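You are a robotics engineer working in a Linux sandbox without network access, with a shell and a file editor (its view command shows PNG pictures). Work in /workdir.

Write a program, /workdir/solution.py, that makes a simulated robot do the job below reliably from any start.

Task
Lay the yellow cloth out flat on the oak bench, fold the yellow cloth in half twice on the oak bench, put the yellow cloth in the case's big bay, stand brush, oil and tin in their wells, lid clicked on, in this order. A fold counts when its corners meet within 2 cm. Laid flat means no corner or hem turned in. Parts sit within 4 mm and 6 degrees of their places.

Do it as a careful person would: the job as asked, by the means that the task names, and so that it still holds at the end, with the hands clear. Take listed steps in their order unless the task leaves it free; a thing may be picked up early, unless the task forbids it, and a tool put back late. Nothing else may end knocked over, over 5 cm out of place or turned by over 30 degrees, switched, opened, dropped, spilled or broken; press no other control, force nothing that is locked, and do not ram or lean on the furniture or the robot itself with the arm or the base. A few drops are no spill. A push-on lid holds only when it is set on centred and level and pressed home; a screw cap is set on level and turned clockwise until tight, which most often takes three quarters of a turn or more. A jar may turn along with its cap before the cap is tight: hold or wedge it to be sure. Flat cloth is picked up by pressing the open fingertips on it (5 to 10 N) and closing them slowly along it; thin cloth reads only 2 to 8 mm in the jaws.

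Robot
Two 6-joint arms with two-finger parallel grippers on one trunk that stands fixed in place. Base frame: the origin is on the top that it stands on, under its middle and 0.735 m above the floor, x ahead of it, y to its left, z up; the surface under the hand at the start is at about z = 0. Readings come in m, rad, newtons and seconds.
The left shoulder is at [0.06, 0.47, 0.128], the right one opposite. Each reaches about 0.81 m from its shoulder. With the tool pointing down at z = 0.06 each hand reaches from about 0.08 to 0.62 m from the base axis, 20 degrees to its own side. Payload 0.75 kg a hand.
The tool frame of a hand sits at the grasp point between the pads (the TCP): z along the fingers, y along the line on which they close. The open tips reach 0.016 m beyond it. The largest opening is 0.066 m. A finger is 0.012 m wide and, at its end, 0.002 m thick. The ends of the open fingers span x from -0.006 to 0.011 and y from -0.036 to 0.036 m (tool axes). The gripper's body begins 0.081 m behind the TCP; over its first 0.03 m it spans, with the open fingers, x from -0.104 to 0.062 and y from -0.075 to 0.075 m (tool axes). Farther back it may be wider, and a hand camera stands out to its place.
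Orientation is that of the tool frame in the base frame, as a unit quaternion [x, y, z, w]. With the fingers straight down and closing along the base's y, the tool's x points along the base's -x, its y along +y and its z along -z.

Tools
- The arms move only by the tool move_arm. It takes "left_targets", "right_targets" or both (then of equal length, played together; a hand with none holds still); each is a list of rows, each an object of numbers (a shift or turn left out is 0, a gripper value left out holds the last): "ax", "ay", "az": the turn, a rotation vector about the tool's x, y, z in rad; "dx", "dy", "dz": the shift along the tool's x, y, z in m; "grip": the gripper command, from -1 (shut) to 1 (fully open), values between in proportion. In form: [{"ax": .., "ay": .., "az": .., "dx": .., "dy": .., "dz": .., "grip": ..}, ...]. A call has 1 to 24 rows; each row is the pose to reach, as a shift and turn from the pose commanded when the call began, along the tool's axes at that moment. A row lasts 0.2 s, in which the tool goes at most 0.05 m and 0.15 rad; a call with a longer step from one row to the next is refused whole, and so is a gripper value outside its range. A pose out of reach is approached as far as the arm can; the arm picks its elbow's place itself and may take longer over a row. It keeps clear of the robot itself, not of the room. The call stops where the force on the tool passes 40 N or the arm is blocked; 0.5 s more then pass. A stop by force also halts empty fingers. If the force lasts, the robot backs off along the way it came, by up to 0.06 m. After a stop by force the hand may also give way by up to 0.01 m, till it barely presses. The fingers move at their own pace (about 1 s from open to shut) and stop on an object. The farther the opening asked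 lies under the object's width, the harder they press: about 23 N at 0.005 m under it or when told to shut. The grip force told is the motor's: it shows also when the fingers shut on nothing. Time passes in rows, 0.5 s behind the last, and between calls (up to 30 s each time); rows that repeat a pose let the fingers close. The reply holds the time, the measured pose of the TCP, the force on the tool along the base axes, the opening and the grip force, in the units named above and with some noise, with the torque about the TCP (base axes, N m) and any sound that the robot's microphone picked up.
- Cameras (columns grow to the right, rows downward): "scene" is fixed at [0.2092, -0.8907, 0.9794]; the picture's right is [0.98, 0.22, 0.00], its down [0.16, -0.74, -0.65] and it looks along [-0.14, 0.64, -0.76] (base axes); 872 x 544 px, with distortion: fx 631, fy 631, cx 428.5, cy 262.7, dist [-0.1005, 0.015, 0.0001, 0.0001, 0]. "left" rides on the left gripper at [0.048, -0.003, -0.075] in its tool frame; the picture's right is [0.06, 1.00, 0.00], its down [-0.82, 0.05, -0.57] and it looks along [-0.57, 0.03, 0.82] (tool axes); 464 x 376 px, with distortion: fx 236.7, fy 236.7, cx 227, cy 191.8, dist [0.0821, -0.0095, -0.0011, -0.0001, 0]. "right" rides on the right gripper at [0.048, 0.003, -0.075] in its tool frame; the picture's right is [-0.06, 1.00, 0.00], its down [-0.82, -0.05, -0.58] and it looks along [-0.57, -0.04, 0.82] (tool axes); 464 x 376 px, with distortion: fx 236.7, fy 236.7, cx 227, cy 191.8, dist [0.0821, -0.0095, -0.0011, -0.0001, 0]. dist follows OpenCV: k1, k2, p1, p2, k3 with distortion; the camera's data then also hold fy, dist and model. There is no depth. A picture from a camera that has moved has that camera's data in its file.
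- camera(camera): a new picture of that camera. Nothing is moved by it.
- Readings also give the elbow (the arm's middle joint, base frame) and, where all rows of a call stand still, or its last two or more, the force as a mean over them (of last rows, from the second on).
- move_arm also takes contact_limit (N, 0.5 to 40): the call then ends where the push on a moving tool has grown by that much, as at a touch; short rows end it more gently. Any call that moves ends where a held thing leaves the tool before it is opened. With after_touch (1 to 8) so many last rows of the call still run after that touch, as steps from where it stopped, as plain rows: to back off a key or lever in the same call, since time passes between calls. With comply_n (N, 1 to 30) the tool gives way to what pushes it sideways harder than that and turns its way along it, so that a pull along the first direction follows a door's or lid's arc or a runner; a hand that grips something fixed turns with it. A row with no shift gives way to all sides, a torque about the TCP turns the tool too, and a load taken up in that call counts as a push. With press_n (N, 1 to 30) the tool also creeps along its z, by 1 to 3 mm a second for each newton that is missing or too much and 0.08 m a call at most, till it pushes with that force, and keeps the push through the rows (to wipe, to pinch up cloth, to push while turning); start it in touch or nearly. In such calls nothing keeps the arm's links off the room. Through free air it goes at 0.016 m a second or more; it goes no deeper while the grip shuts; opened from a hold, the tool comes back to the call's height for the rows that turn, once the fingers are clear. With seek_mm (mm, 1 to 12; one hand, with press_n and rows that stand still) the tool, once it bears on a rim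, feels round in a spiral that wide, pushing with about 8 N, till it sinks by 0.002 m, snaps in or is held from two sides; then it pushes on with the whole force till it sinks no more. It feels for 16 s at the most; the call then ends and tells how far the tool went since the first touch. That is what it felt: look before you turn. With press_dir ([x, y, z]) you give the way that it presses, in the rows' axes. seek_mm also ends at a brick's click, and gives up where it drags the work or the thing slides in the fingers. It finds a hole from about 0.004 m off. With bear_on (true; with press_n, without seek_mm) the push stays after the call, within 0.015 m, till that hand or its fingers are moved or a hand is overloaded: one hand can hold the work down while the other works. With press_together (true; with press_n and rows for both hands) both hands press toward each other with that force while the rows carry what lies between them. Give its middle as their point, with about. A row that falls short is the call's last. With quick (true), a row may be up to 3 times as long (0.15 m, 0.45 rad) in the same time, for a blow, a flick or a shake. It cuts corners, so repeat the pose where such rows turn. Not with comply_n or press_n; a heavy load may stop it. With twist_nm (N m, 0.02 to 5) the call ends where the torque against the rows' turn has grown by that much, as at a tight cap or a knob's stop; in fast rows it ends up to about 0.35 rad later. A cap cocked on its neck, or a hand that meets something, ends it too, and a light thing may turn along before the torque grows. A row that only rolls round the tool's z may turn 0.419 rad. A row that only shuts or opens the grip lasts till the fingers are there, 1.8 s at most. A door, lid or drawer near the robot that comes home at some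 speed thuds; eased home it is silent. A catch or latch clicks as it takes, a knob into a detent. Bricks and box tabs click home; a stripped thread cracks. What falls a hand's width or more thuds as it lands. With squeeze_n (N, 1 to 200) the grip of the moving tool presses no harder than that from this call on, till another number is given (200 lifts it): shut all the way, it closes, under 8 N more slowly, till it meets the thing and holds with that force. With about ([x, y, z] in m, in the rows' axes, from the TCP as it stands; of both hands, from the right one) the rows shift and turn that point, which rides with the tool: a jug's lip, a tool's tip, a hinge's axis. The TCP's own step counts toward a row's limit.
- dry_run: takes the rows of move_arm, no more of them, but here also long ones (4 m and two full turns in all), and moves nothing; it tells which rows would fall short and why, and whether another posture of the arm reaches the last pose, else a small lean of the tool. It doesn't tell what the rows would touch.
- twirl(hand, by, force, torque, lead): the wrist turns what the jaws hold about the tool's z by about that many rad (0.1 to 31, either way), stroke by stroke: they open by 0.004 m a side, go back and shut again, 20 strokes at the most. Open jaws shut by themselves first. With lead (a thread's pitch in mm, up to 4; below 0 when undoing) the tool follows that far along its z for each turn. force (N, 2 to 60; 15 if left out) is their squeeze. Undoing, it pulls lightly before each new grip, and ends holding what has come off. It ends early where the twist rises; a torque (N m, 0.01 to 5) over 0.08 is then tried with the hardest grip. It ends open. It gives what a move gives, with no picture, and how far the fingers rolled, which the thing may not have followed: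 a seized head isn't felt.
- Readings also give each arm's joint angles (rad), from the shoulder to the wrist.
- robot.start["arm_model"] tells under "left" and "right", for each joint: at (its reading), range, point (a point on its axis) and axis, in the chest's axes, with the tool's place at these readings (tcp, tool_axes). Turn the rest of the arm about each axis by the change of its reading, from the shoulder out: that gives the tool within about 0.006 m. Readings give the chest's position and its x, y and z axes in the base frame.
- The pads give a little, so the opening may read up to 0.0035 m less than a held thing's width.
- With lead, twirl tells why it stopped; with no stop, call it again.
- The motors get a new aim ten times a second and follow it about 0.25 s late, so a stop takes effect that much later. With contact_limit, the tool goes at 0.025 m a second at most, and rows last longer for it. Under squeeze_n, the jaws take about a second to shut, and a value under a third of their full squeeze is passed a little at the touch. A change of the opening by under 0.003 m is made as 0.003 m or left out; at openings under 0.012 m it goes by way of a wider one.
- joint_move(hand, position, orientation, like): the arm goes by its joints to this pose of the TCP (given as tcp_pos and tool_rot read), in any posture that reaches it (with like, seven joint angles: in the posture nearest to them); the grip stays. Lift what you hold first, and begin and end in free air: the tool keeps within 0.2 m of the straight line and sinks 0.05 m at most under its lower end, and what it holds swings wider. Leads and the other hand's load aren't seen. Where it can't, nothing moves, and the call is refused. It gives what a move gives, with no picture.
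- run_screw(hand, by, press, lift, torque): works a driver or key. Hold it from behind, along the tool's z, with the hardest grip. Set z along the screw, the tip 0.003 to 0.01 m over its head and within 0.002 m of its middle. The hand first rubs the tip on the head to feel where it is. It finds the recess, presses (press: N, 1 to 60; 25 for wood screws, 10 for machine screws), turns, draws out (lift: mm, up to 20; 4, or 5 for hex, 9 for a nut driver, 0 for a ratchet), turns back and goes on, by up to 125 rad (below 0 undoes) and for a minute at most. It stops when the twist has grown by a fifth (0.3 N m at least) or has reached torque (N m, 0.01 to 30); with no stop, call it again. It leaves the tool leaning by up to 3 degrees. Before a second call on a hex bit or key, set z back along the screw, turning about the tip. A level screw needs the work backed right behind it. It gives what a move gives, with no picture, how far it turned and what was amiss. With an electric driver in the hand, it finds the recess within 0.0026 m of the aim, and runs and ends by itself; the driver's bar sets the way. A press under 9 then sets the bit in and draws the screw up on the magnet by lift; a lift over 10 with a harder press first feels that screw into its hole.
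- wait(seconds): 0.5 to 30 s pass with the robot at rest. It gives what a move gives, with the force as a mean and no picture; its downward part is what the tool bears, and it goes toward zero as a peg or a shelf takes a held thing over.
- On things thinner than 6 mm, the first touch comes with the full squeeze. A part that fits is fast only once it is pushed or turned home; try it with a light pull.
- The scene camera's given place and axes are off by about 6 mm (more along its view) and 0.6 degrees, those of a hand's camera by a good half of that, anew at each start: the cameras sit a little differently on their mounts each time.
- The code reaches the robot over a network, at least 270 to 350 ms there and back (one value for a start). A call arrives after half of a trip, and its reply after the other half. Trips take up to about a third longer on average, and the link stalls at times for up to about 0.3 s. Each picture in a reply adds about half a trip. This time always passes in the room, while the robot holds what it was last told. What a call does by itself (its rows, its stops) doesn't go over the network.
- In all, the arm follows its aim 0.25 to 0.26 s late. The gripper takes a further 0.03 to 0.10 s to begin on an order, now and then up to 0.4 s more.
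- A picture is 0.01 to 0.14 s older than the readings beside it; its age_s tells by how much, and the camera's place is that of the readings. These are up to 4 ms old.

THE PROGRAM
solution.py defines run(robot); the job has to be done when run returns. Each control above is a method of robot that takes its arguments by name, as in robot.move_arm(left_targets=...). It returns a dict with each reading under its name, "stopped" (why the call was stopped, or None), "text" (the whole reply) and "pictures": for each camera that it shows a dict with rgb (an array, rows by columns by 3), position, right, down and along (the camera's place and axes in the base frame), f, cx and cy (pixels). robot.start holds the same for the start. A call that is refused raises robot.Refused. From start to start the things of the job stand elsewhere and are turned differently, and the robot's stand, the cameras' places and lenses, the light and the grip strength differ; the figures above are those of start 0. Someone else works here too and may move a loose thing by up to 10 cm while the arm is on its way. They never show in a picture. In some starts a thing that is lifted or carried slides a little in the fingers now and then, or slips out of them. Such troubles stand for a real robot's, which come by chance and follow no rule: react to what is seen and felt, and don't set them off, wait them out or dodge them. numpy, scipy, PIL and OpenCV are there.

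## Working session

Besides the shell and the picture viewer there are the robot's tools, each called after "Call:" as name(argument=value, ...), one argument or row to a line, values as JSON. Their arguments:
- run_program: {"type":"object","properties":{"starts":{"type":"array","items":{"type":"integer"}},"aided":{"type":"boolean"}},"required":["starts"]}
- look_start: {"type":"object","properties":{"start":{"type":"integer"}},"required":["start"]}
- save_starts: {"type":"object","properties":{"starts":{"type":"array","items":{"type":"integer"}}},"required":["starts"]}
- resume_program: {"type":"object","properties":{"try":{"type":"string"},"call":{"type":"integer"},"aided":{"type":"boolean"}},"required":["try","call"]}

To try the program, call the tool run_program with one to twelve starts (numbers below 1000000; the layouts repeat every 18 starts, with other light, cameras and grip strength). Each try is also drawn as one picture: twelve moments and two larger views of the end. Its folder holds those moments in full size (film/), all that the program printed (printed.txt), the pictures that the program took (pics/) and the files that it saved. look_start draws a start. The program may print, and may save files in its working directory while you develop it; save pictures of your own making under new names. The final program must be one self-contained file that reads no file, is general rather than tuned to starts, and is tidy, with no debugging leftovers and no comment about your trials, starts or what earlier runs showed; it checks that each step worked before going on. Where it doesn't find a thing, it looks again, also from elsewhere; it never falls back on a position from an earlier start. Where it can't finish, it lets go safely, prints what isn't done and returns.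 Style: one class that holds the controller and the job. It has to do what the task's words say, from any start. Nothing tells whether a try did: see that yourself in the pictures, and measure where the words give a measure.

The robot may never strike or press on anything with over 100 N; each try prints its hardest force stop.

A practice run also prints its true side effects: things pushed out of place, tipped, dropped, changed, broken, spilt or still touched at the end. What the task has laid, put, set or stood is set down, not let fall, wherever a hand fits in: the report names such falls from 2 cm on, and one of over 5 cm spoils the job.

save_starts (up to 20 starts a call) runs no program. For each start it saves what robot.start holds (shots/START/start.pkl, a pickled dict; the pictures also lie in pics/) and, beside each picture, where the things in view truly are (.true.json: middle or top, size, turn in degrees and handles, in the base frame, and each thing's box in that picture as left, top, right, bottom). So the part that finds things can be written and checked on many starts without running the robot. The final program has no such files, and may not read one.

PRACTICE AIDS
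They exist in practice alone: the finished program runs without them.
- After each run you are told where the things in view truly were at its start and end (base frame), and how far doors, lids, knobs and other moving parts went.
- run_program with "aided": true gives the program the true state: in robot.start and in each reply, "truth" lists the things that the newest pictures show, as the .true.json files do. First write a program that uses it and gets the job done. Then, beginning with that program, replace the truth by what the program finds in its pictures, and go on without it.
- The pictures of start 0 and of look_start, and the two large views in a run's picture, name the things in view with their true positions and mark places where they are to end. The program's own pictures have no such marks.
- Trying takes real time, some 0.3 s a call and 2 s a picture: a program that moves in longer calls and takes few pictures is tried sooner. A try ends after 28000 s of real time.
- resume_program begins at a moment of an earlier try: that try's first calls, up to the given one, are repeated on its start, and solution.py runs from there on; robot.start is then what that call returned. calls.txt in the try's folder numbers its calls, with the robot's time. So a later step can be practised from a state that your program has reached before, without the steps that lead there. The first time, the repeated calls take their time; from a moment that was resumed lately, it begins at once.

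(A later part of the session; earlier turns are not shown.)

View /workdir/tmp/a.png

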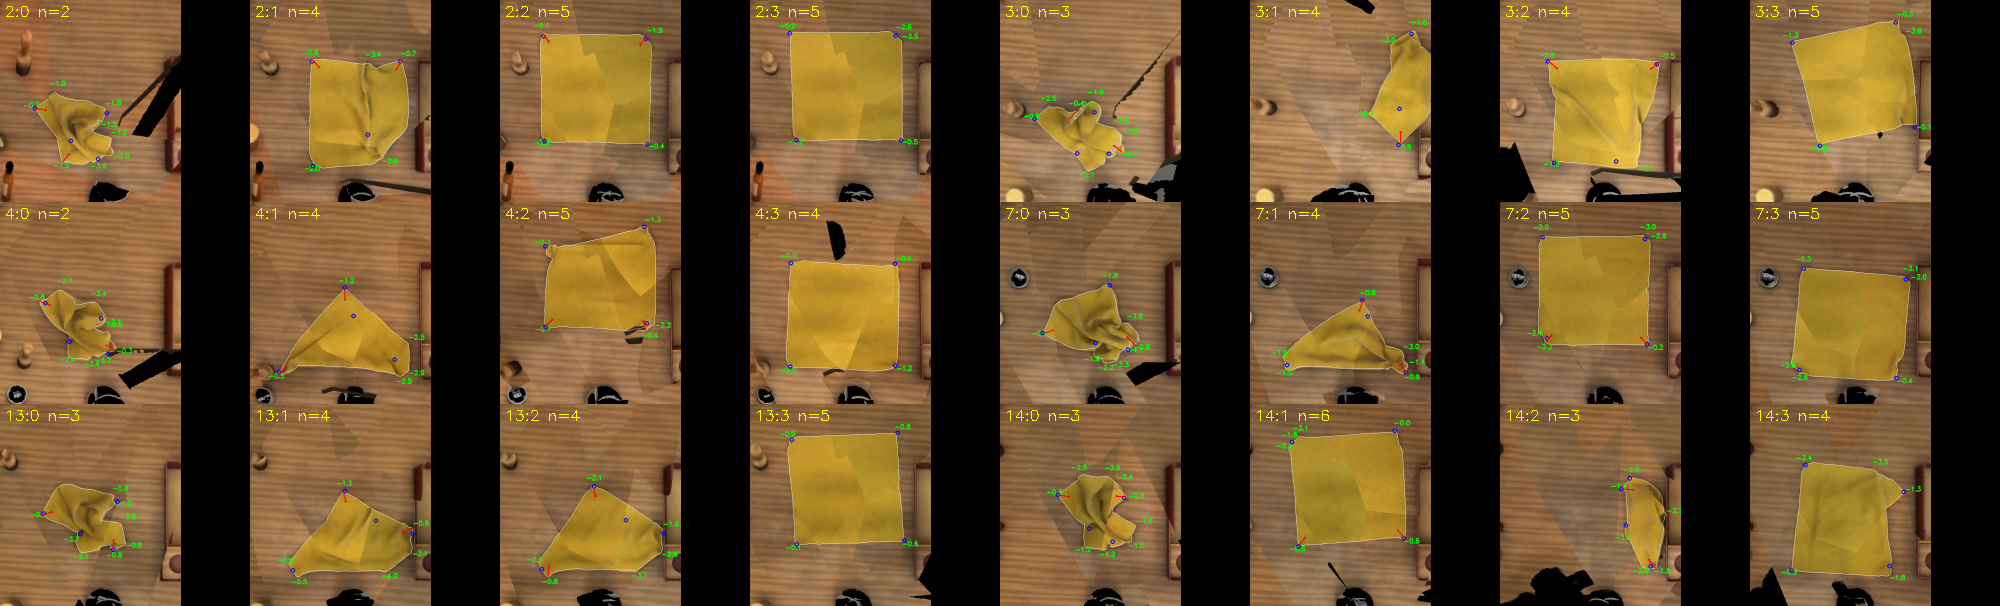

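```bash
cd /workdir; ls dev dev/parts; wc -l dev/parts/*; cat dev/parts/00_head.py
```

```text
dev:
__pycache__
build.py
cam.py
casefit.py
exp.py
fake.py
hooks.py
job.py
kin.py
lib.py
maps.py
mont.py
parts
show.py
t1.py
t10.py
t11.py
t2.py
t3.py
t4.py
t5.py
t6.py
t7.py
t8.py
t9.py

dev/parts:
00_head.py
10_motion.py
20_calib.py
30_cloth_see.py
40_cloth_do.py
90_work.py
  223 dev/parts/00_head.py
  260 dev/parts/10_motion.py
  278 dev/parts/20_calib.py
  108 dev/parts/30_cloth_see.py
  150 dev/parts/40_cloth_do.py
    3 dev/parts/90_work.py
 1022 total
"""Lay out and fold the cloth, then pack cloth, brush, oil and tin into the care case.

The joint readings are off by some degrees, so the program first calibrates both arms and all
cameras on the case. From then on every pose is the true pose of the middle between the fingertips.
"""
from itertools import combinations, product
from types import SimpleNamespace

import cv2
import numpy as np
from scipy.ndimage import gaussian_filter1d, map_coordinates, minimum_filter1d
from scipy.optimize import least_squares
from scipy.spatial.transform import Rotation

HANDS = ("left", "right")
UP = np.array([0.0, 0.0, 1.0])

# The robot.
TIP = np.array([0.003, 0.0, 0.016])  # middle between the fingertips, tool frame
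OPEN = 0.066
FINGERS_DOWN = np.diag([-1.0, 1.0, -1.0])
VIEW_ANGLE = 0.38  # between the fingers' direction and the camera's best line of sight
ELBOW_LIMIT = 0.555  # the bench stands in a corner: an elbow's y stays under this
# Balls (x, y, z, radius; from the fingertips, tool axes) that enclose a gripper.
GRIPPER = np.array([[0, 0, -0.015, 0.025], [0, 0.025, -0.055, 0.03], [0, -0.025, -0.055, 0.03], [0, 0.045, -0.115, 0.04],
                    [0, -0.045, -0.115, 0.04], [0.035, 0, -0.11, 0.035], [-0.075, 0, -0.115, 0.04],
                    [0, 0, -0.165, 0.05], [0, 0, -0.225, 0.055]])
MAST_RADIUS = 0.05  # the trunk's mast stands on the origin
BACK_WALL = 0.61
# Spread of an arm's errors: joint offsets, base shift, turn and shift of the camera on its mount.
ARM_SPREAD = np.r_[np.radians([2, 1, 1, 3, 2, 2]), [0.005] * 3, [0.007] * 3, [0.004] * 3]
SCENE_SPREAD = np.r_[[0.012] * 3, [0.008] * 3]

# The case in its own frame: x points from the wells to the big bay.
CASE_HALF = (0.158, 0.114)
CASE_WALL, CASE_RIM, CASE_FLOOR, CASE_BLOCK = 0.004, 0.031, 0.004, 0.020
BAY_MIDDLE = np.array([0.047, 0.0, CASE_FLOOR])
WELLS = {"brush": (-0.1115, -0.068, 0.022), "oil": (-0.1115, -0.005, 0.016), "tin": (-0.1115, 0.065, 0.027)}

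# The cloth.
CLOTH_SPOT = np.array([0.29, 0.025])  # the middle of the bench, where both hands reach
MAP_RANGE = ((-0.1, 0.63), (-0.42, 0.48))  # of the bench, mapped at 1 mm


class Unfinished(Exception):
    """A step could not be done."""


def turn(vector):
    """Rotation matrix of a rotation vector."""
    return cv2.Rodrigues(np.asarray(vector, float))[0]


def turn_of(matrix):
    """Rotation vector of a rotation matrix."""
    return Rotation.from_matrix(matrix).as_rotvec()


def about_y(angle):
    c, s = np.cos(angle), np.sin(angle)
    return np.array([[c, 0, s], [0, 1, 0], [-s, 0, c]])


def about_z(angle):
    c, s = np.cos(angle), np.sin(angle)
    return np.array([[c, -s, 0], [s, c, 0], [0, 0, 1]])


def unit(vector):
    vector = np.asarray(vector, float)
    return vector / (np.linalg.norm(vector, axis=-1, keepdims=True) + 1e-12)


def norm(vector):
    return np.linalg.norm(vector, axis=-1)


def heading(vector):
    return float(np.arctan2(vector[1], vector[0]))


def along(angle):
    return np.array([np.cos(angle), np.sin(angle)])


def wrap(angle):
    return (angle + np.pi) % (2 * np.pi) - np.pi


def at(xy, z):
    return np.array([xy[0], xy[1], z], float)


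def hand_down(yaw, lean=(0.0, 0.0)):
    """Fingers down and closing across `yaw`, which the camera faces; `lean` tips them that way (rad)."""
    return turn([lean[1], -lean[0], 0.0]) @ about_z(yaw) @ FINGERS_DOWN


def hand_viewing(tip, target, yaw):
    """A hand at `tip` whose camera has `target` in the clear part of its picture, short of the fingers."""
    way = np.asarray(target) - tip
    aside = VIEW_ANGLE - np.arctan2(0.048, norm(way) + 0.091)
    return hand_down(yaw, unit(way[:2]) * np.arctan2(norm(way[:2]), -way[2])) @ about_y(aside)


def project(view, points):
    """Pixels at which a view shows points of the base frame."""
    local = (np.asarray(points, float) - view.pos) @ view.rot
    depth = np.maximum(local[..., 2], 1e-3)
    x, y = local[..., 0] / depth, local[..., 1] / depth
    r2 = np.minimum(x * x + y * y, 3.0)
    k1, k2, p1, p2, k3 = view.dist
    radial = 1 + r2 * (k1 + r2 * (k2 + r2 * k3))
    u = x * radial + 2 * p1 * x * y + p2 * (r2 + 2 * x * x)
    v = y * radial + 2 * p2 * x * y + p1 * (r2 + 2 * y * y)
    return np.stack([view.lens[0, 0] * u + view.lens[0, 2], view.lens[1, 1] * v + view.lens[1, 2]], -1)


def on_plane(view, pixels, z):
    """Points at height z that a view shows at these pixels."""
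    flat = cv2.undistortPoints(np.asarray(pixels, float).reshape(-1, 1, 2), view.lens, view.dist).reshape(-1, 2)
    rays = np.c_[flat, np.ones(len(flat))] @ view.rot.T
    return view.pos + rays * ((z - view.pos[2]) / np.minimum(rays[:, 2], -1e-3))[:, None]


def sample(image, pixels, outside=0.0):
    return map_coordinates(image, [pixels[..., 1], pixels[..., 0]], order=1, cval=outside, output=np.float32)


def in_picture(view, pixels, margin=3):
    height, width = view.rgb.shape[:2]
    return ((pixels > margin) & (pixels < [width - 1 - margin, height - 1 - margin])).all(-1)


def grid(x_range, y_range, step, z):
    """Points of a level plane as an array [ix, iy, 3]."""
    x, y = np.meshgrid(np.arange(*x_range, step), np.arange(*y_range, step), indexing="ij")
    return np.stack([x, y, np.full_like(x, z)], -1)


def disc(radius):
    return cv2.getStructuringElement(cv2.MORPH_ELLIPSE, (2 * radius + 1, 2 * radius + 1))


def edge_line(start, end, outward, count):
    """Points along a straight edge, its direction there, and the way to its outer side."""
    points = np.linspace(start, end, count)
    return np.stack([points, np.tile(unit(np.subtract(end, start)), (count, 1)), np.tile(outward, (count, 1))])


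def edge_ring(middle, radius, count):
    """The same for a level circle."""
    angles = np.linspace(0, 2 * np.pi, count, endpoint=False)
    outward = np.c_[np.cos(angles), np.sin(angles), np.zeros(count)]
    return np.stack([middle + radius * outward, np.cross(UP, outward), outward])


def find_edges(view, edges, image, reach, least, gate=None):
    """Where `image` rises most toward the outer side of each model edge point, within `reach` pixels.

    Returns which points were found, their pixels and the edge normals in the picture.
    """
    points, tangents, outward = edges
    pixels = project(view, points)
    ways = unit(project(view, points + 1e-3 * tangents) - pixels)
    normals = np.c_[-ways[:, 1], ways[:, 0]]
    normals *= np.sign(((project(view, points + 1e-3 * outward) - pixels) * normals).sum(1))[:, None]
    steps = np.arange(-reach, reach + 0.1, 0.5)
    across = normals[:, None]
    spots = pixels[:, None] + across * steps[:, None]
    rise = (sample(image, spots + across) - sample(image, spots - across)) * in_picture(view, spots)
    if gate is not None:
        rise *= gate(spots, across)
    rows, best = np.arange(len(points)), rise.argmax(1)
    inner = np.clip(best, 1, len(steps) - 2)
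    before, peak, after = (rise[rows, inner + k] for k in (-1, 0, 1))
    shift = steps[inner] + 0.5 * np.clip(0.5 * (before - after) / np.minimum(before - 2 * peak + after, -1e-6), -1, 1)
    found = (best == inner) & (peak > least) & (before > 0) & (after > 0) & ((points - view.pos) @ view.rot[:, 2] > 0.02)
    return found, pixels + normals * shift[:, None], normals


def balls(tip, rotation):
    return tip + GRIPPER[:, :3] @ rotation.T


def hands_gap(one, another):
    """Clear distance between two grippers at these poses."""
    return (norm(balls(*one)[:, None] - balls(*another)) - GRIPPER[:, 3] - GRIPPER[:, 3:]).min()


def room_gap(tip, rotation):
    """Clear distance of a gripper from the mast and from the wall behind the bench."""
    middles = balls(tip, rotation)
    return (np.minimum(norm(middles[:, :2]) - MAST_RADIUS, BACK_WALL - middles[:, 0]) - GRIPPER[:, 3]).min()


def other(hand):
    return HANDS[hand == "left"]


def map_points(cells):
    """Base-frame x, y of (row, column) cells of the bench's map."""
    return np.asarray(cells) * 0.001 + [MAP_RANGE[0][0], MAP_RANGE[1][0]]


def resample(outline, step=0.001):
    """A closed outline with evenly spaced points."""
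    closed = np.vstack([outline, outline[:1]])
    run = np.r_[0, np.cumsum(norm(np.diff(closed, axis=0)))]
    even = np.arange(0, run[-1], step)
    return np.c_[np.interp(even, run, closed[:, 0]), np.interp(even, run, closed[:, 1])]


def tip_angles(outline, reach):
    """Inner angle at each point of an anticlockwise outline, between the points `reach` steps before and after."""
    ahead, behind = np.roll(outline, -reach, 0) - outline, np.roll(outline, reach, 0) - outline
    return np.arctan2(cross(ahead, behind), (ahead * behind).sum(1)) % (2 * np.pi)


def cross(a, b):
    return a[..., 0] * b[..., 1] - a[..., 1] * b[..., 0]
```

```bash
cd /workdir; cat dev/parts/10_motion.py dev/parts/20_calib.py
```

```text
class Job:
    """The controller and the job."""

    def __init__(self, robot):
        self.robot = robot
        self.reading = robot.start
        self.arms = {hand: self.describe_arm(hand) for hand in HANDS}
        self.errors = {"left": np.zeros(15), "right": np.zeros(15), "scene": np.zeros(6)}
        self.sightings = []
        self.wood = {}
        self.case = None
        self.places = {}
        self.done = []
        self.released = []

    # ------------------------------------------------------------------ kinematics

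    def describe_arm(self, hand):
        """Link sizes, joint ranges, camera mount and command state of one arm."""
        model = self.robot.start["arm_model"][hand]
        points = np.array(model["point"])
        sense = np.sign(model["axis"][0][2])
        upper = points[3] - points[1]
        crank = np.arcsin(upper[:2] @ along(sense * model["at"][0]) / norm(upper)) - model["at"][1]
        zero = np.array([0, crank, -crank, 0, 0, 0])
        position, rotation = self.read_tool(hand)
        picture = self.robot.start["pictures"][hand]
        camera_axes = np.column_stack([picture["right"], picture["down"], picture["along"]])
        return SimpleNamespace(
            shoulder=points[1] + self.robot.start["chest position"],
            links=(norm(upper), norm(points[5] - points[3]), norm(model["tcp"] - points[5])),
            signs=np.array([sense, 1, 1, sense, 1, sense]),
            zero=zero,
            limits=np.array(model["range"])[[0, 1, 3, 4, 5, 6]] + zero[:, None],
            mount=(rotation.T @ (picture["position"] - position), turn(turn_of(rotation.T @ camera_axes))),
            command=(position, rotation),
            drift=np.zeros(6),
            goal=None,
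        )

    def read_tool(self, hand):
        rotation = Rotation.from_quat(self.reading[f"{hand}_tool_rot"]).as_matrix()
        return np.array(self.reading[f"{hand}_tcp_pos"]), rotation

    def forward(self, hand, angles):
        """TCP pose at these joint angles."""
        arm = self.arms[hand]
        waist = about_z(angles[0])
        upper, fore = waist @ about_y(angles[1]), waist @ about_y(angles[1] + angles[2])
        tool = fore @ about_z(angles[3]) @ about_y(angles[4]) @ about_z(angles[5])
        return arm.shoulder + np.column_stack([upper[:, 2], fore[:, 2], tool[:, 2]]) @ arm.links, tool

    def inverse(self, hand, position, rotation):
        """Joint angles for a TCP pose, elbow up and wrist unflipped."""
        arm = self.arms[hand]
        upper, fore, tool = arm.links
        wrist = position - tool * rotation[:, 2] - arm.shoulder
        waist = heading(wrist)
        elbow = np.arccos(np.clip((wrist @ wrist - upper**2 - fore**2) / (2 * upper * fore), -1, 1))
        lift = np.arctan2(norm(wrist[:2]), wrist[2]) - np.arctan2(fore * np.sin(elbow), upper + fore * np.cos(elbow))
        rest = (about_z(waist) @ about_y(lift + elbow)).T @ rotation
        return np.array([waist, lift, elbow, np.arctan2(rest[1, 2], rest[0, 2]),
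                         np.arccos(np.clip(rest[2, 2], -1, 1)), np.arctan2(rest[2, 1], -rest[2, 0])])

    def true_tool(self, hand, angles, errors):
        position, rotation = self.forward(hand, angles + errors[:6])
        return position + errors[6:9], rotation

    def pose(self, hand):
        """True pose of the fingertips."""
        position, rotation = self.true_tool(hand, self.inverse(hand, *self.read_tool(hand)), self.errors[hand])
        return position + rotation @ TIP, rotation

    def angles_for(self, hand, tip, rotation):
        """Joint readings at which the fingertips truly have this pose."""
        errors = self.errors[hand]
        return self.inverse(hand, tip - rotation @ TIP - errors[6:9], rotation) - errors[:6]

    def slack(self, hand, tip, rotation):
        """How far (rad) this pose keeps the joints from their ends, the arm from a stretch, the elbow from the room."""
        arm = self.arms[hand]
        angles = self.angles_for(hand, tip, rotation)
        elbow = arm.shoulder[1] + arm.links[0] * np.sin(angles[0]) * np.sin(angles[1])
        return min((angles - arm.limits[:, 0]).min(), (arm.limits[:, 1] - angles).min(),
                   angles[2] - 0.3, angles[4] - 0.2, 1.7 - abs(angles[3]), (ELBOW_LIMIT - elbow) / arm.links[0] + 0.05)

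    def upright(self, hand, tip, yaw, lean=(0.0, 0.0)):
        """Fingers as nearly as asked as the arm can hold them there: they lean further to or from its shoulder."""
        outward = unit(np.asarray(tip)[:2] - self.arms[hand].shoulder[:2])
        choices = [hand_down(yaw, lean + more * side * outward) for more in np.arange(0, 1.0, 0.05) for side in (1, -1)]
        slacks = [self.slack(hand, tip, rotation) for rotation in choices]
        return choices[next((k for k, slack in enumerate(slacks) if slack > 0.1), np.argmax(slacks))]

    def opening(self, hand):
        return self.reading[f"{hand}_opening"]

    # ------------------------------------------------------------------ motion

    def call(self, control, **arguments):
        reply = getattr(self.robot, control)(**arguments)
        if "left_tcp_pos" in reply:
            self.reading = reply
        return reply

    def between(self, hand, start, end, count):
        """`count` poses on the straight way from one pose to another; big turns follow the joints."""
        first, last = self.angles_for(hand, *start), self.angles_for(hand, *end)
        change = turn_of(start[1].T @ end[1])
        poses = []
        for share in np.arange(1, count + 1) / count:
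            if abs(last[5] - first[5]) > 2.0 or norm(change) > 2.0:
                rotation = self.true_tool(hand, first + share * (last - first), self.errors[hand])[1]
            else:
                rotation = start[1] @ turn(share * change)
            poses.append((start[0] + share * (end[0] - start[0]), rotation))
        return poses

    def rows_needed(self, hand, start, end, step):
        rotations = [start[1]] + [rotation for _, rotation in self.between(hand, start, end, 6)]
        sweep = 6 * max(norm(turn_of(a.T @ b)) for a, b in zip(rotations, rotations[1:]))
        return max(1, int(np.ceil(max(norm(end[0] - start[0]) / step, sweep / 0.125))))

    def command_for(self, hand, angles, before):
        """Pose to command so that the soft joints, coming from `before`, end at `angles`."""
        arm = self.arms[hand]
        arm.drift = np.clip(arm.drift + (angles - before) / 0.004, -1, 1)
        out = np.sin(angles[1])
        sag = np.array([0, 0.013 + 0.014 * out, 0.007, 0, 0, 0])
        friction = np.array([0.002, 0.011 + 0.007 * out, 0.005, 0.001, 0.002, 0.002])
        return self.forward(hand, angles - sag + friction * arm.drift)

    def move(self, ways, step=0.04, free=True, **options):
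        """Take the hands together through waypoints: {hand: [(tip, rotation[, opening]), ...]}.

        `free` says that nothing holds the hands back, so what they end off by is fed into the next move.
        Returns why the move stopped early, or None.
        """
        poses = {hand: [self.pose(hand)] for hand in ways}
        openings = {hand: [] for hand in ways}
        for points in zip(*ways.values()):
            ends = {hand: (np.asarray(point[0], float), point[1]) for hand, point in zip(ways, points)}
            count = max(self.rows_needed(hand, poses[hand][-1], ends[hand], step) for hand in ways)
            for hand, point in zip(ways, points):
                poses[hand] += self.between(hand, poses[hand][-1], ends[hand], count)
                openings[hand] += [point[2] if len(point) > 2 else None] * count
        commands = {}
        for hand in ways:
            angles = [self.angles_for(hand, *pose) for pose in poses[hand]]
            commands[hand] = [(*self.command_for(hand, now, before), opening)
                              for before, now, opening in zip(angles, angles[1:], openings[hand])]
            self.arms[hand].goal = poses[hand][-1]
        stopped = self.send(commands, **options)
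        if free and not stopped:
            for hand in ways:
                arm = self.arms[hand]
                off = self.pose(hand)[0] - arm.goal[0]
                if norm(off) < 0.03:
                    arm.command = (arm.command[0] + 0.7 * off, arm.command[1])
        return stopped

    def send(self, commands, **options):
        """Play commanded TCP poses {hand: [(position, rotation, opening), ...]} as rows of move_arm."""
        rows = {hand: [] for hand in commands}
        last = {hand: self.arms[hand].command for hand in commands}
        for targets in zip(*commands.values()):
            changes = {hand: (target[0] - last[hand][0], turn_of(last[hand][1].T @ target[1]))
                       for hand, target in zip(commands, targets)}
            count = max(int(max(norm(shift) / 0.048, norm(spin) / 0.145)) + 1 for shift, spin in changes.values())
            for hand, target in zip(commands, targets):
                shift, spin = changes[hand]
                rows[hand] += [(last[hand][0] + shift * k / count, last[hand][1] @ turn(spin * k / count), target[2])
                               for k in range(1, count + 1)]
                last[hand] = target[:2]
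        total = len(next(iter(rows.values())))
        size = int(np.ceil(total / np.ceil(total / 22)))
        for first in range(0, total, size):
            part = {hand: rows[hand][first:first + size] for hand in rows}
            reply = self.call("move_arm", **options,
                              **{f"{hand}_targets": [self.row(hand, *row) for row in part[hand]] for hand in part})
            for hand in part:
                self.track_command(hand, part[hand], reply)
            if reply["stopped"] or "hand out of reach" in reply["text"]:
                return reply["stopped"] or "out of reach"
        return None

    def row(self, hand, position, rotation, opening):
        origin, axes = self.arms[hand].command
        values = np.r_[axes.T @ (position - origin), turn_of(axes.T @ rotation)]
        row = dict(zip(("dx", "dy", "dz", "ax", "ay", "az"), values.tolist()))
        if opening is not None:
            row["grip"] = float(np.clip(2 * opening / OPEN - 1, -1, 1))
        return row

    def track_command(self, hand, rows, reply):
        """Keep track of the commanded pose, which the readings do not tell."""
        arm = self.arms[hand]
        if f"{hand} hand out of reach" in reply["text"]:
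            arm.command = self.read_tool(hand)
        elif reply["stopped"]:
            position, rotation = self.read_tool(hand)
            corners = [arm.command] + [row[:2] for row in rows]
            passed = [(a[0] + share * (b[0] - a[0]), a[1] @ turn(share * turn_of(a[1].T @ b[1])))
                      for a, b in zip(corners, corners[1:]) for share in np.linspace(0, 1, 9)]
            nearest = min(passed, key=lambda pose: norm(pose[0] - position) + 0.1 * norm(turn_of(pose[1].T @ rotation)))
            arm.command = nearest if norm(nearest[0] - position) < 0.02 else (position, rotation)
        else:
            arm.command = rows[-1][:2]

    def go(self, hand, *points, **options):
        """One hand through waypoints."""
        return self.move({hand: list(points)}, **options)

    def route(self, hand, tip, rotation, height):
        """Waypoints to a pose: up to `height`, round the shoulder, and down."""
        start, start_rotation = self.pose(hand)
        shoulder = self.arms[hand].shoulder[:2]
        ways = [start[:2] - shoulder, np.asarray(tip)[:2] - shoulder]
        first, last = (np.array([norm(way), heading(way), max(z, height)]) for way, z in zip(ways, (start[2], tip[2])))
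        count = max(1, int(np.ceil(max(norm(ways[1] - ways[0]) / 0.12, abs(last[1] - first[1]) / 0.35))))
        rotations = [start_rotation] + [r for _, r in self.between(hand, (start, start_rotation), (tip, rotation), count)]
        points = []
        for (radius, angle, z), turned in zip(np.linspace(first, last, count + 1), rotations):
            point = at(shoulder + radius * along(angle), z)
            outward = along(angle)
            choices = [turn([side * lean * outward[1], -side * lean * outward[0], 0.0]) @ turned
                       for lean in np.arange(0, 0.8, 0.05) for side in (1, -1)]
            points.append((point, next((r for r in choices if self.slack(hand, point, r) > 0.05), turned)))
        return points[int(start[2] > height - 0.005):len(points) - int(tip[2] > height - 0.005)] + [(tip, rotation)]

    def travel(self, hand, tip, rotation, opening=None, height=0.14, **options):
        """One hand to a pose, over whatever stands on the bench."""
        return self.go(hand, *[(*point, opening) for point in self.route(hand, np.asarray(tip, float), rotation, height)],
                       **options)

    def settle(self, *hands, within=0.001, tries=3):
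        """Trim the hands onto their goals."""
        for _ in range(tries):
            off = [hand for hand in hands if norm(self.pose(hand)[0] - self.arms[hand].goal[0]) > within]
            if not off:
                return
            self.move({hand: [self.arms[hand].goal] for hand in off})

    def set_jaws(self, hands, openings, **options):
        """Run the jaws through these openings while the hands keep their commanded poses."""
        return self.send({hand: [(*self.arms[hand].command, opening) for opening in openings] for hand in hands},
                         **options)

    def sync(self, hand):
        """Make the commanded pose known by a joint move to where the hand is."""
        arm = self.arms[hand]
        position, rotation = self.read_tool(hand)
        joints = np.insert((self.inverse(hand, position, rotation) - arm.zero) * arm.signs, 2, 0.0)
        try:
            self.call("joint_move", hand=hand, position=position.tolist(),
                      orientation=Rotation.from_matrix(rotation).as_quat().tolist(), like=joints.tolist())
        except self.robot.Refused:
            pass
        arm.command = (position, rotation)
        arm.goal = self.pose(hand)

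    # ------------------------------------------------------------------ pictures

    def look(self, camera):
        """A new view: the picture, its colours against those of the bench, and the camera's true pose."""
        picture = self.call("camera", camera=camera)["pictures"][camera]
        return self.make_view(camera, picture)

    def make_view(self, camera, picture):
        axes = np.column_stack([picture["right"], picture["down"], picture["along"]])
        view = SimpleNamespace(
            camera=camera, rgb=np.asarray(picture["rgb"]), dist=np.array(picture.get("dist", np.zeros(5)), float),
            lens=np.array([[picture["f"], 0, picture["cx"]], [0, picture.get("fy", picture["f"]), picture["cy"]],
                           [0, 0, 1]], float),
            given=(np.array(picture["position"], float), turn(turn_of(axes))))
        if camera in HANDS:
            offset, mount = self.arms[camera].mount
            rotation = view.given[1] @ mount.T
            view.angles = self.inverse(camera, view.given[0] - rotation @ offset, rotation)
            view.opening = self.opening(camera)
        self.locate(view, self.errors[camera])
        self.colour(view)
        return view

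    def locate(self, view, errors):
        """Set a view's camera pose for these calibration errors."""
        if view.camera in HANDS:
            offset, mount = self.arms[view.camera].mount
            view.tool = position, rotation = self.true_tool(view.camera, view.angles, errors)
            view.pos = position + rotation @ (offset + errors[12:15])
            view.rot = rotation @ turn(errors[9:12]) @ mount
        else:
            view.pos, view.rot = view.given[0] + errors[3:], turn(errors[:3]) @ view.given[1]

    def colour(self, view):
        """Add maps of brightness, redness and yellowness relative to the bench's wood, and of the robot."""
        smooth = cv2.GaussianBlur(view.rgb.astype(np.float32), (0, 0), 0.7)
        red, green, blue = np.moveaxis(np.log(smooth + 6), -1, 0)
        fingers = self.finger_mask(view) if view.camera in HANDS else np.zeros(red.shape, np.uint8)
        bench = project(view, grid((0.0, 0.55), (-0.5, 0.55), 0.005, 0.0).reshape(-1, 3))
        bench = bench[in_picture(view, bench) & (sample(fingers, bench) == 0)]
        tones = np.c_[sample(red - green, bench), sample(green - blue, bench), sample(green, bench)]
        if view.camera not in self.wood:
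            self.wood[view.camera] = np.median(tones[(tones[:, 0] > 0.15) & (tones[:, 1] < 0.75)], axis=0)
        wood = self.wood[view.camera].copy()
        tones = tones[(np.abs(tones[:, :2] - wood[:2]) < [0.08, 0.12]).all(1)]
        if len(tones) > 50:
            wood[2] = np.median(tones[:, 2])
        view.light = smooth[..., 1] / np.exp(wood[2])
        view.redness, view.yellowness = red - green - wood[0], green - blue - wood[1]
        view.case_red = ((view.redness - view.yellowness > 0.3) & (view.redness > 0.06)).astype(np.uint8)
        grey = (view.light < 0.75) & (view.redness < -0.1) & (view.yellowness < -0.12)
        view.robot = cv2.dilate(cv2.morphologyEx(grey.astype(np.uint8), cv2.MORPH_OPEN, disc(1)), disc(2)) | fingers

    def finger_mask(self, view):
        """The part of a hand camera's picture that its own fingers cover."""
        mask = np.zeros(view.rgb.shape[:2], np.uint8)
        position, rotation = view.tool
        for side in (-1, 1):
            outline = np.array([[0.008, 0.045, -0.022], [0.008, 0.0255, -0.005], [0.008, 0.002, 0.016],
                                [0.008, 0, 0.016], [-0.0019, 0, 0.016], [-0.0079, 0, -0.02], [-0.0135, 0, -0.054],
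                                [-0.0135, 0.03, -0.054], [0.0, 0.06, -0.04]])
            outline[:, 1] = side * (outline[:, 1] + view.opening / 2)
            points = np.vstack([np.linspace(a, b, 4) for a, b in zip(outline, outline[1:])])
            cv2.fillPoly(mask, [np.round(project(view, position + points @ rotation.T)).astype(np.int32)], 1)
        return cv2.dilate(mask, disc(3))

    # ------------------------------------------------------------------ calibration

    def from_case(self, points, case=None):
        """Base-frame position of points given in the case's frame."""
        x, y, yaw = self.case if case is None else case
        return np.asarray(points) @ about_z(yaw).T + [x, y, 0.0]

    def case_edges(self, view):
        """Borders of the case's red parts as this view sees them, in the case's frame."""
        eye = (view.pos - at(self.case, 0.0)) @ about_z(self.case[2])
        long, wide = CASE_HALF
        inner_long, inner_wide = long - CASE_WALL, wide - CASE_WALL
        edges = []
        for side in (1, -1):
            z = 0.0 if side * eye[0] > long else CASE_RIM
            edges.append(edge_line([side * long, -0.1, z], [side * long, 0.1, z], [side, 0, 0], 20))
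            z = 0.0 if side * eye[1] > wide else CASE_RIM
            edges.append(edge_line([-0.145, side * wide, z], [0.145, side * wide, z], [0, side, 0], 28))
            z = (CASE_FLOOR if side > 0 else CASE_BLOCK) if side * eye[0] < inner_long else CASE_RIM
            edges.append(edge_line([side * inner_long, -0.085, z], [side * inner_long, 0.085, z], [-side, 0, 0], 16))
            for start, end, floor, count in ((-0.03, 0.13, CASE_FLOOR, 16), (-0.14, -0.08, CASE_BLOCK, 6)):
                z = floor if side * eye[1] < inner_wide else CASE_RIM
                edges.append(edge_line([start, side * inner_wide, z], [end, side * inner_wide, z], [0, -side, 0], count))
        edges += [edge_ring(np.array([x, y, CASE_BLOCK]), radius, 24) for x, y, radius in WELLS.values()]
        return np.concatenate(edges, axis=1)

    def sight_case(self, view, reach):
        """Match the case's edges in a view."""
        def gate(spots, across):
            clear = sample(view.robot, spots) < 0.3
            if reach > 4:
                inside = np.maximum.reduce([sample(view.case_red, spots - k * across) for k in (2, 4, 7)])
                return clear & (inside > 0.5) & (sample(view.case_red, spots + 3 * across) < 0.5)
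            return clear

        local = self.case_edges(view)
        edges = local @ about_z(self.case[2]).T
        edges[0] = self.from_case(local[0])
        found, pixels, normals = find_edges(view, edges, view.light, reach, 0.05, gate)
        return SimpleNamespace(view=view, thing="case", points=local[0][found], pixels=pixels[found],
                               normals=normals[found])

    def sight_fingers(self, view, reach):
        """Match the outline of the open fingertips, which ties the camera to the gripper."""
        edges = []
        for side in (-1, 1):
            y = side * view.opening / 2
            edges += [edge_line([0.006, y, 0.016], [0.0001, y, 0.016], [0, -side, 0], 6),
                      edge_line([-0.0025, y, 0.0124], [-0.0079, y, -0.02], [0, -side, 0], 10),
                      edge_line([0.008, y + side * 0.0055, 0.01285], [0.008, y + side * 0.0255, -0.005], [0, 0, 1], 8)]
        local = np.concatenate(edges, axis=1)
        position, rotation = view.tool
        edges = local @ rotation.T
        edges[0] += position
        found, pixels, normals = find_edges(view, edges, np.minimum(view.light, 1.0), reach, 0.08)
        return SimpleNamespace(view=view, thing="fingers", points=local[0][found], pixels=pixels[found],
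                               normals=normals[found])

    def misfit(self, sighting, case, places):
        """Pixel distances between the edges found in a sighting and those of the model."""
        if sighting.thing == "case":
            points = self.from_case(sighting.points, case)
        elif sighting.thing == "fingers":
            points = sighting.view.tool[0] + sighting.points @ sighting.view.tool[1].T
        else:
            points = sighting.points + at(places[sighting.thing], 0.0)
        return ((project(sighting.view, points) - sighting.pixels) * sighting.normals).sum(1)

    def adjust(self, sightings, tolerance=1.0, rounds=8):
        """Fit the errors of arms and cameras, and the places of the things seen, to these sightings."""
        cameras = [camera for camera in self.errors if any(s.view.camera == camera for s in sightings)]
        things = [thing for thing in self.places if any(s.thing == thing for s in sightings)]
        start = [self.case] + [self.errors[camera] for camera in cameras] + [self.places[thing] for thing in things]
        spread = np.concatenate([[0.05, 0.05, 0.2]] + [ARM_SPREAD if c in HANDS else SCENE_SPREAD for c in cameras]
                                + [[0.05, 0.05]] * len(things))
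        expected = np.concatenate([self.case] + [0 * self.errors[c] for c in cameras] + [self.places[t] for t in things])
        cuts = np.cumsum([len(part) for part in start])[:-1]

        def unpack(values):
            case, *rest = np.split(values, cuts)
            return case, dict(zip(cameras, rest)), dict(zip(things, rest[len(cameras):]))

        def residuals(values):
            case, errors, places = unpack(values)
            parts = [2.0 * (values - expected) / spread]
            for sighting in sightings:
                self.locate(sighting.view, errors[sighting.view.camera])
                off = self.misfit(sighting, case, places) / tolerance
                parts.append(np.sign(off) * np.sqrt(np.log1p(off**2)))
            return np.concatenate(parts)

        values = least_squares(residuals, np.concatenate(start), x_scale=spread, max_nfev=rounds).x
        self.case, errors, places = unpack(values)
        self.errors.update(errors)
        self.places.update(places)
        for sighting in sightings:
            self.locate(sighting.view, self.errors[sighting.view.camera])

    def match_case(self, view, reaches):
        """Find the case's edges in a view whose pose is still rough, by a fit of that camera alone."""
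        guess = (view.pos, view.rot)
        best = None
        tilts = [(0, 0)] + [(a, b) for a in (-0.07, 0, 0.07) for b in (-0.07, 0, 0.07) if (a or b) and reaches[0] > 20]
        for tilt in tilts:
            change = np.r_[guess[1] @ [*tilt, 0.0], np.zeros(3)]

            def residuals(values, sighting=None, weight=1.0):
                view.pos, view.rot = guess[0] + values[3:], turn(values[:3]) @ guess[1]
                if sighting:
                    return np.r_[self.misfit(sighting, self.case, None), weight * values / np.repeat([0.06, 0.02], 3)]

            for reach in reaches:
                residuals(change)
                sighting = self.sight_case(view, reach)
                fit = least_squares(residuals, change, loss="cauchy", f_scale=max(0.5, reach / 6), x_scale=0.01,
                                    args=(sighting, reach / 4), max_nfev=12)
                change = fit.x
            good = np.abs(fit.fun[:-6]) < 1.2
            if best is None or good.sum() > len(best.points):
                best = sighting
                best.points, best.pixels, best.normals = sighting.points[good], sighting.pixels[good], sighting.normals[good]
        view.pos, view.rot = guess
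        return best

    def spot_case(self, view):
        """Rough pose of the case from the red that a view shows, or None."""
        step = 0.004
        points = grid((-0.3, 0.8), (-0.75, 0.8), step, CASE_BLOCK)
        pixels = project(view, points)
        red = sample(view.case_red, pixels)
        seen = in_picture(view, pixels) & (sample(view.robot, pixels) < 0.5)
        evidence = (seen * (red - 0.15)).astype(np.float32)
        offsets = grid((-0.22, 0.221), (-0.22, 0.221), step, 0.0)
        best = (0.0, None)
        for yaw in np.radians(np.arange(0, 360, 4)):
            local = offsets @ about_z(yaw)
            border = np.max(np.abs(local[..., :2]) - CASE_HALF, axis=-1)
            pattern = np.where(np.abs(border + 0.002) < 0.009, 1.0, np.where(border < 0.03, -0.3, 0.0))
            for x, y, radius in WELLS.values():
                pattern[norm(local[..., :2] - [x, y]) < radius] = 1.0
            scores = cv2.matchTemplate(evidence, pattern.astype(np.float32), cv2.TM_CCORR)
            ix, iy = np.unravel_index(scores.argmax(), scores.shape)
            if scores[ix, iy] > best[0]:
                best = (scores[ix, iy], np.r_[points[ix, iy, :2] + 0.22, wrap(yaw)])
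        return best[1] if best[0] > 250 else None

    def aim(self, hand, tip, target, yaw):
        """Aim a hand's camera from `tip` at `target`, as near to this yaw as the joints allow."""
        tip = np.asarray(tip, float)
        for shift in (0.0, 0.3, -0.3, 0.6, -0.6):
            rotation = hand_viewing(tip, target, yaw + shift)
            if self.slack(hand, tip, rotation) > 0.05:
                return not self.travel(hand, tip, rotation, OPEN, height=0.1)
        return False

    def calibrate_on(self, hand, stations):
        """Look at the case from these (tip, target, yaw) and refit the calibration after each view."""
        used = 0
        for tip, target, yaw in stations:
            if not self.aim(hand, tip, target, yaw):
                continue
            self.call("wait", seconds=0.5)
            view = self.look(hand)
            if not used:
                for reach in (14, 8, 3):
                    fingers = self.sight_fingers(view, reach)
                    self.adjust([fingers], tolerance=reach / 3)
                self.sightings.append(fingers)
                self.colour(view)
            sighting = self.match_case(view, (30, 15, 8, 4, 3) if used < 2 else (15, 8, 4, 3))
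            if len(sighting.points) > 60:
                used += 1
                self.sightings += [sighting, self.sight_fingers(view, 3)]
                self.adjust(self.sightings, tolerance=6.0, rounds=4)
                self.adjust(self.sightings, rounds=5)
        if used < 3:
            raise Unfinished(f"the {hand} arm could not be calibrated on the case")

    def calibrate(self):
        for hand in HANDS:
            self.sync(hand)
        self.park(*HANDS)
        view = self.look("scene")
        self.case = self.spot_case(view)
        if self.case is None:
            raise Unfinished("the case was not found")
        self.sightings.append(self.match_case(view, (12, 8, 4, 3)))
        self.adjust(self.sightings, tolerance=4.0)
        self.adjust(self.sightings)
        yaw = self.case[2]
        spot = self.from_case
        self.calibrate_on("right", [(spot([0.0, 0, 0.23]), spot([-0.02, 0, 0]), yaw),
                                    (spot([-0.11, 0, 0.10]), spot([-0.10, 0, 0]), yaw),
                                    (spot([-0.09, -0.02, 0.12]), spot([-0.09, 0.01, 0]), yaw + 1.5),
                                    (spot([0.14, 0.0, 0.18]), spot([0.02, 0, 0]), yaw + 2.6),
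                                    (spot([0.14, 0.15, 0.2]), spot([0.12, 0.12, 0]), yaw - 1.9),
                                    (spot([-0.05, 0.22, 0.16]), spot([-0.04, 0.18, 0]), yaw - 1.3)])
        self.park("right")
        self.calibrate_on("left", [(spot([0.0, 0.2, 0.2]), spot([0.0, 0.0, 0]), yaw - 1.57),
                                   (spot([-0.07, 0.18, 0.11]), spot([-0.04, 0.04, 0]), yaw - 0.9),
                                   (spot([0.14, 0.27, 0.16]), spot([0.0, 0.02, 0]), yaw - 2.3),
                                   (spot([0.05, 0.4, 0.25]), spot([0.02, 0.15, 0]), yaw - 1.4),
                                   (spot([-0.05, 0.44, 0.15]), spot([-0.02, 0.25, 0]), yaw - 1.4)])

    def park(self, *hands):
        """Take hands to their own ends of the bench, out of the other's way and of the scene camera's."""
        for hand in hands:
            yaw = -0.3 * (hand == "right")
            tip = at(self.arms[hand].shoulder[:2] + 0.36 * along(yaw), 0.22)
            if norm(self.pose(hand)[0] - tip) > 0.02:
                self.travel(hand, tip, hand_down(yaw))
```

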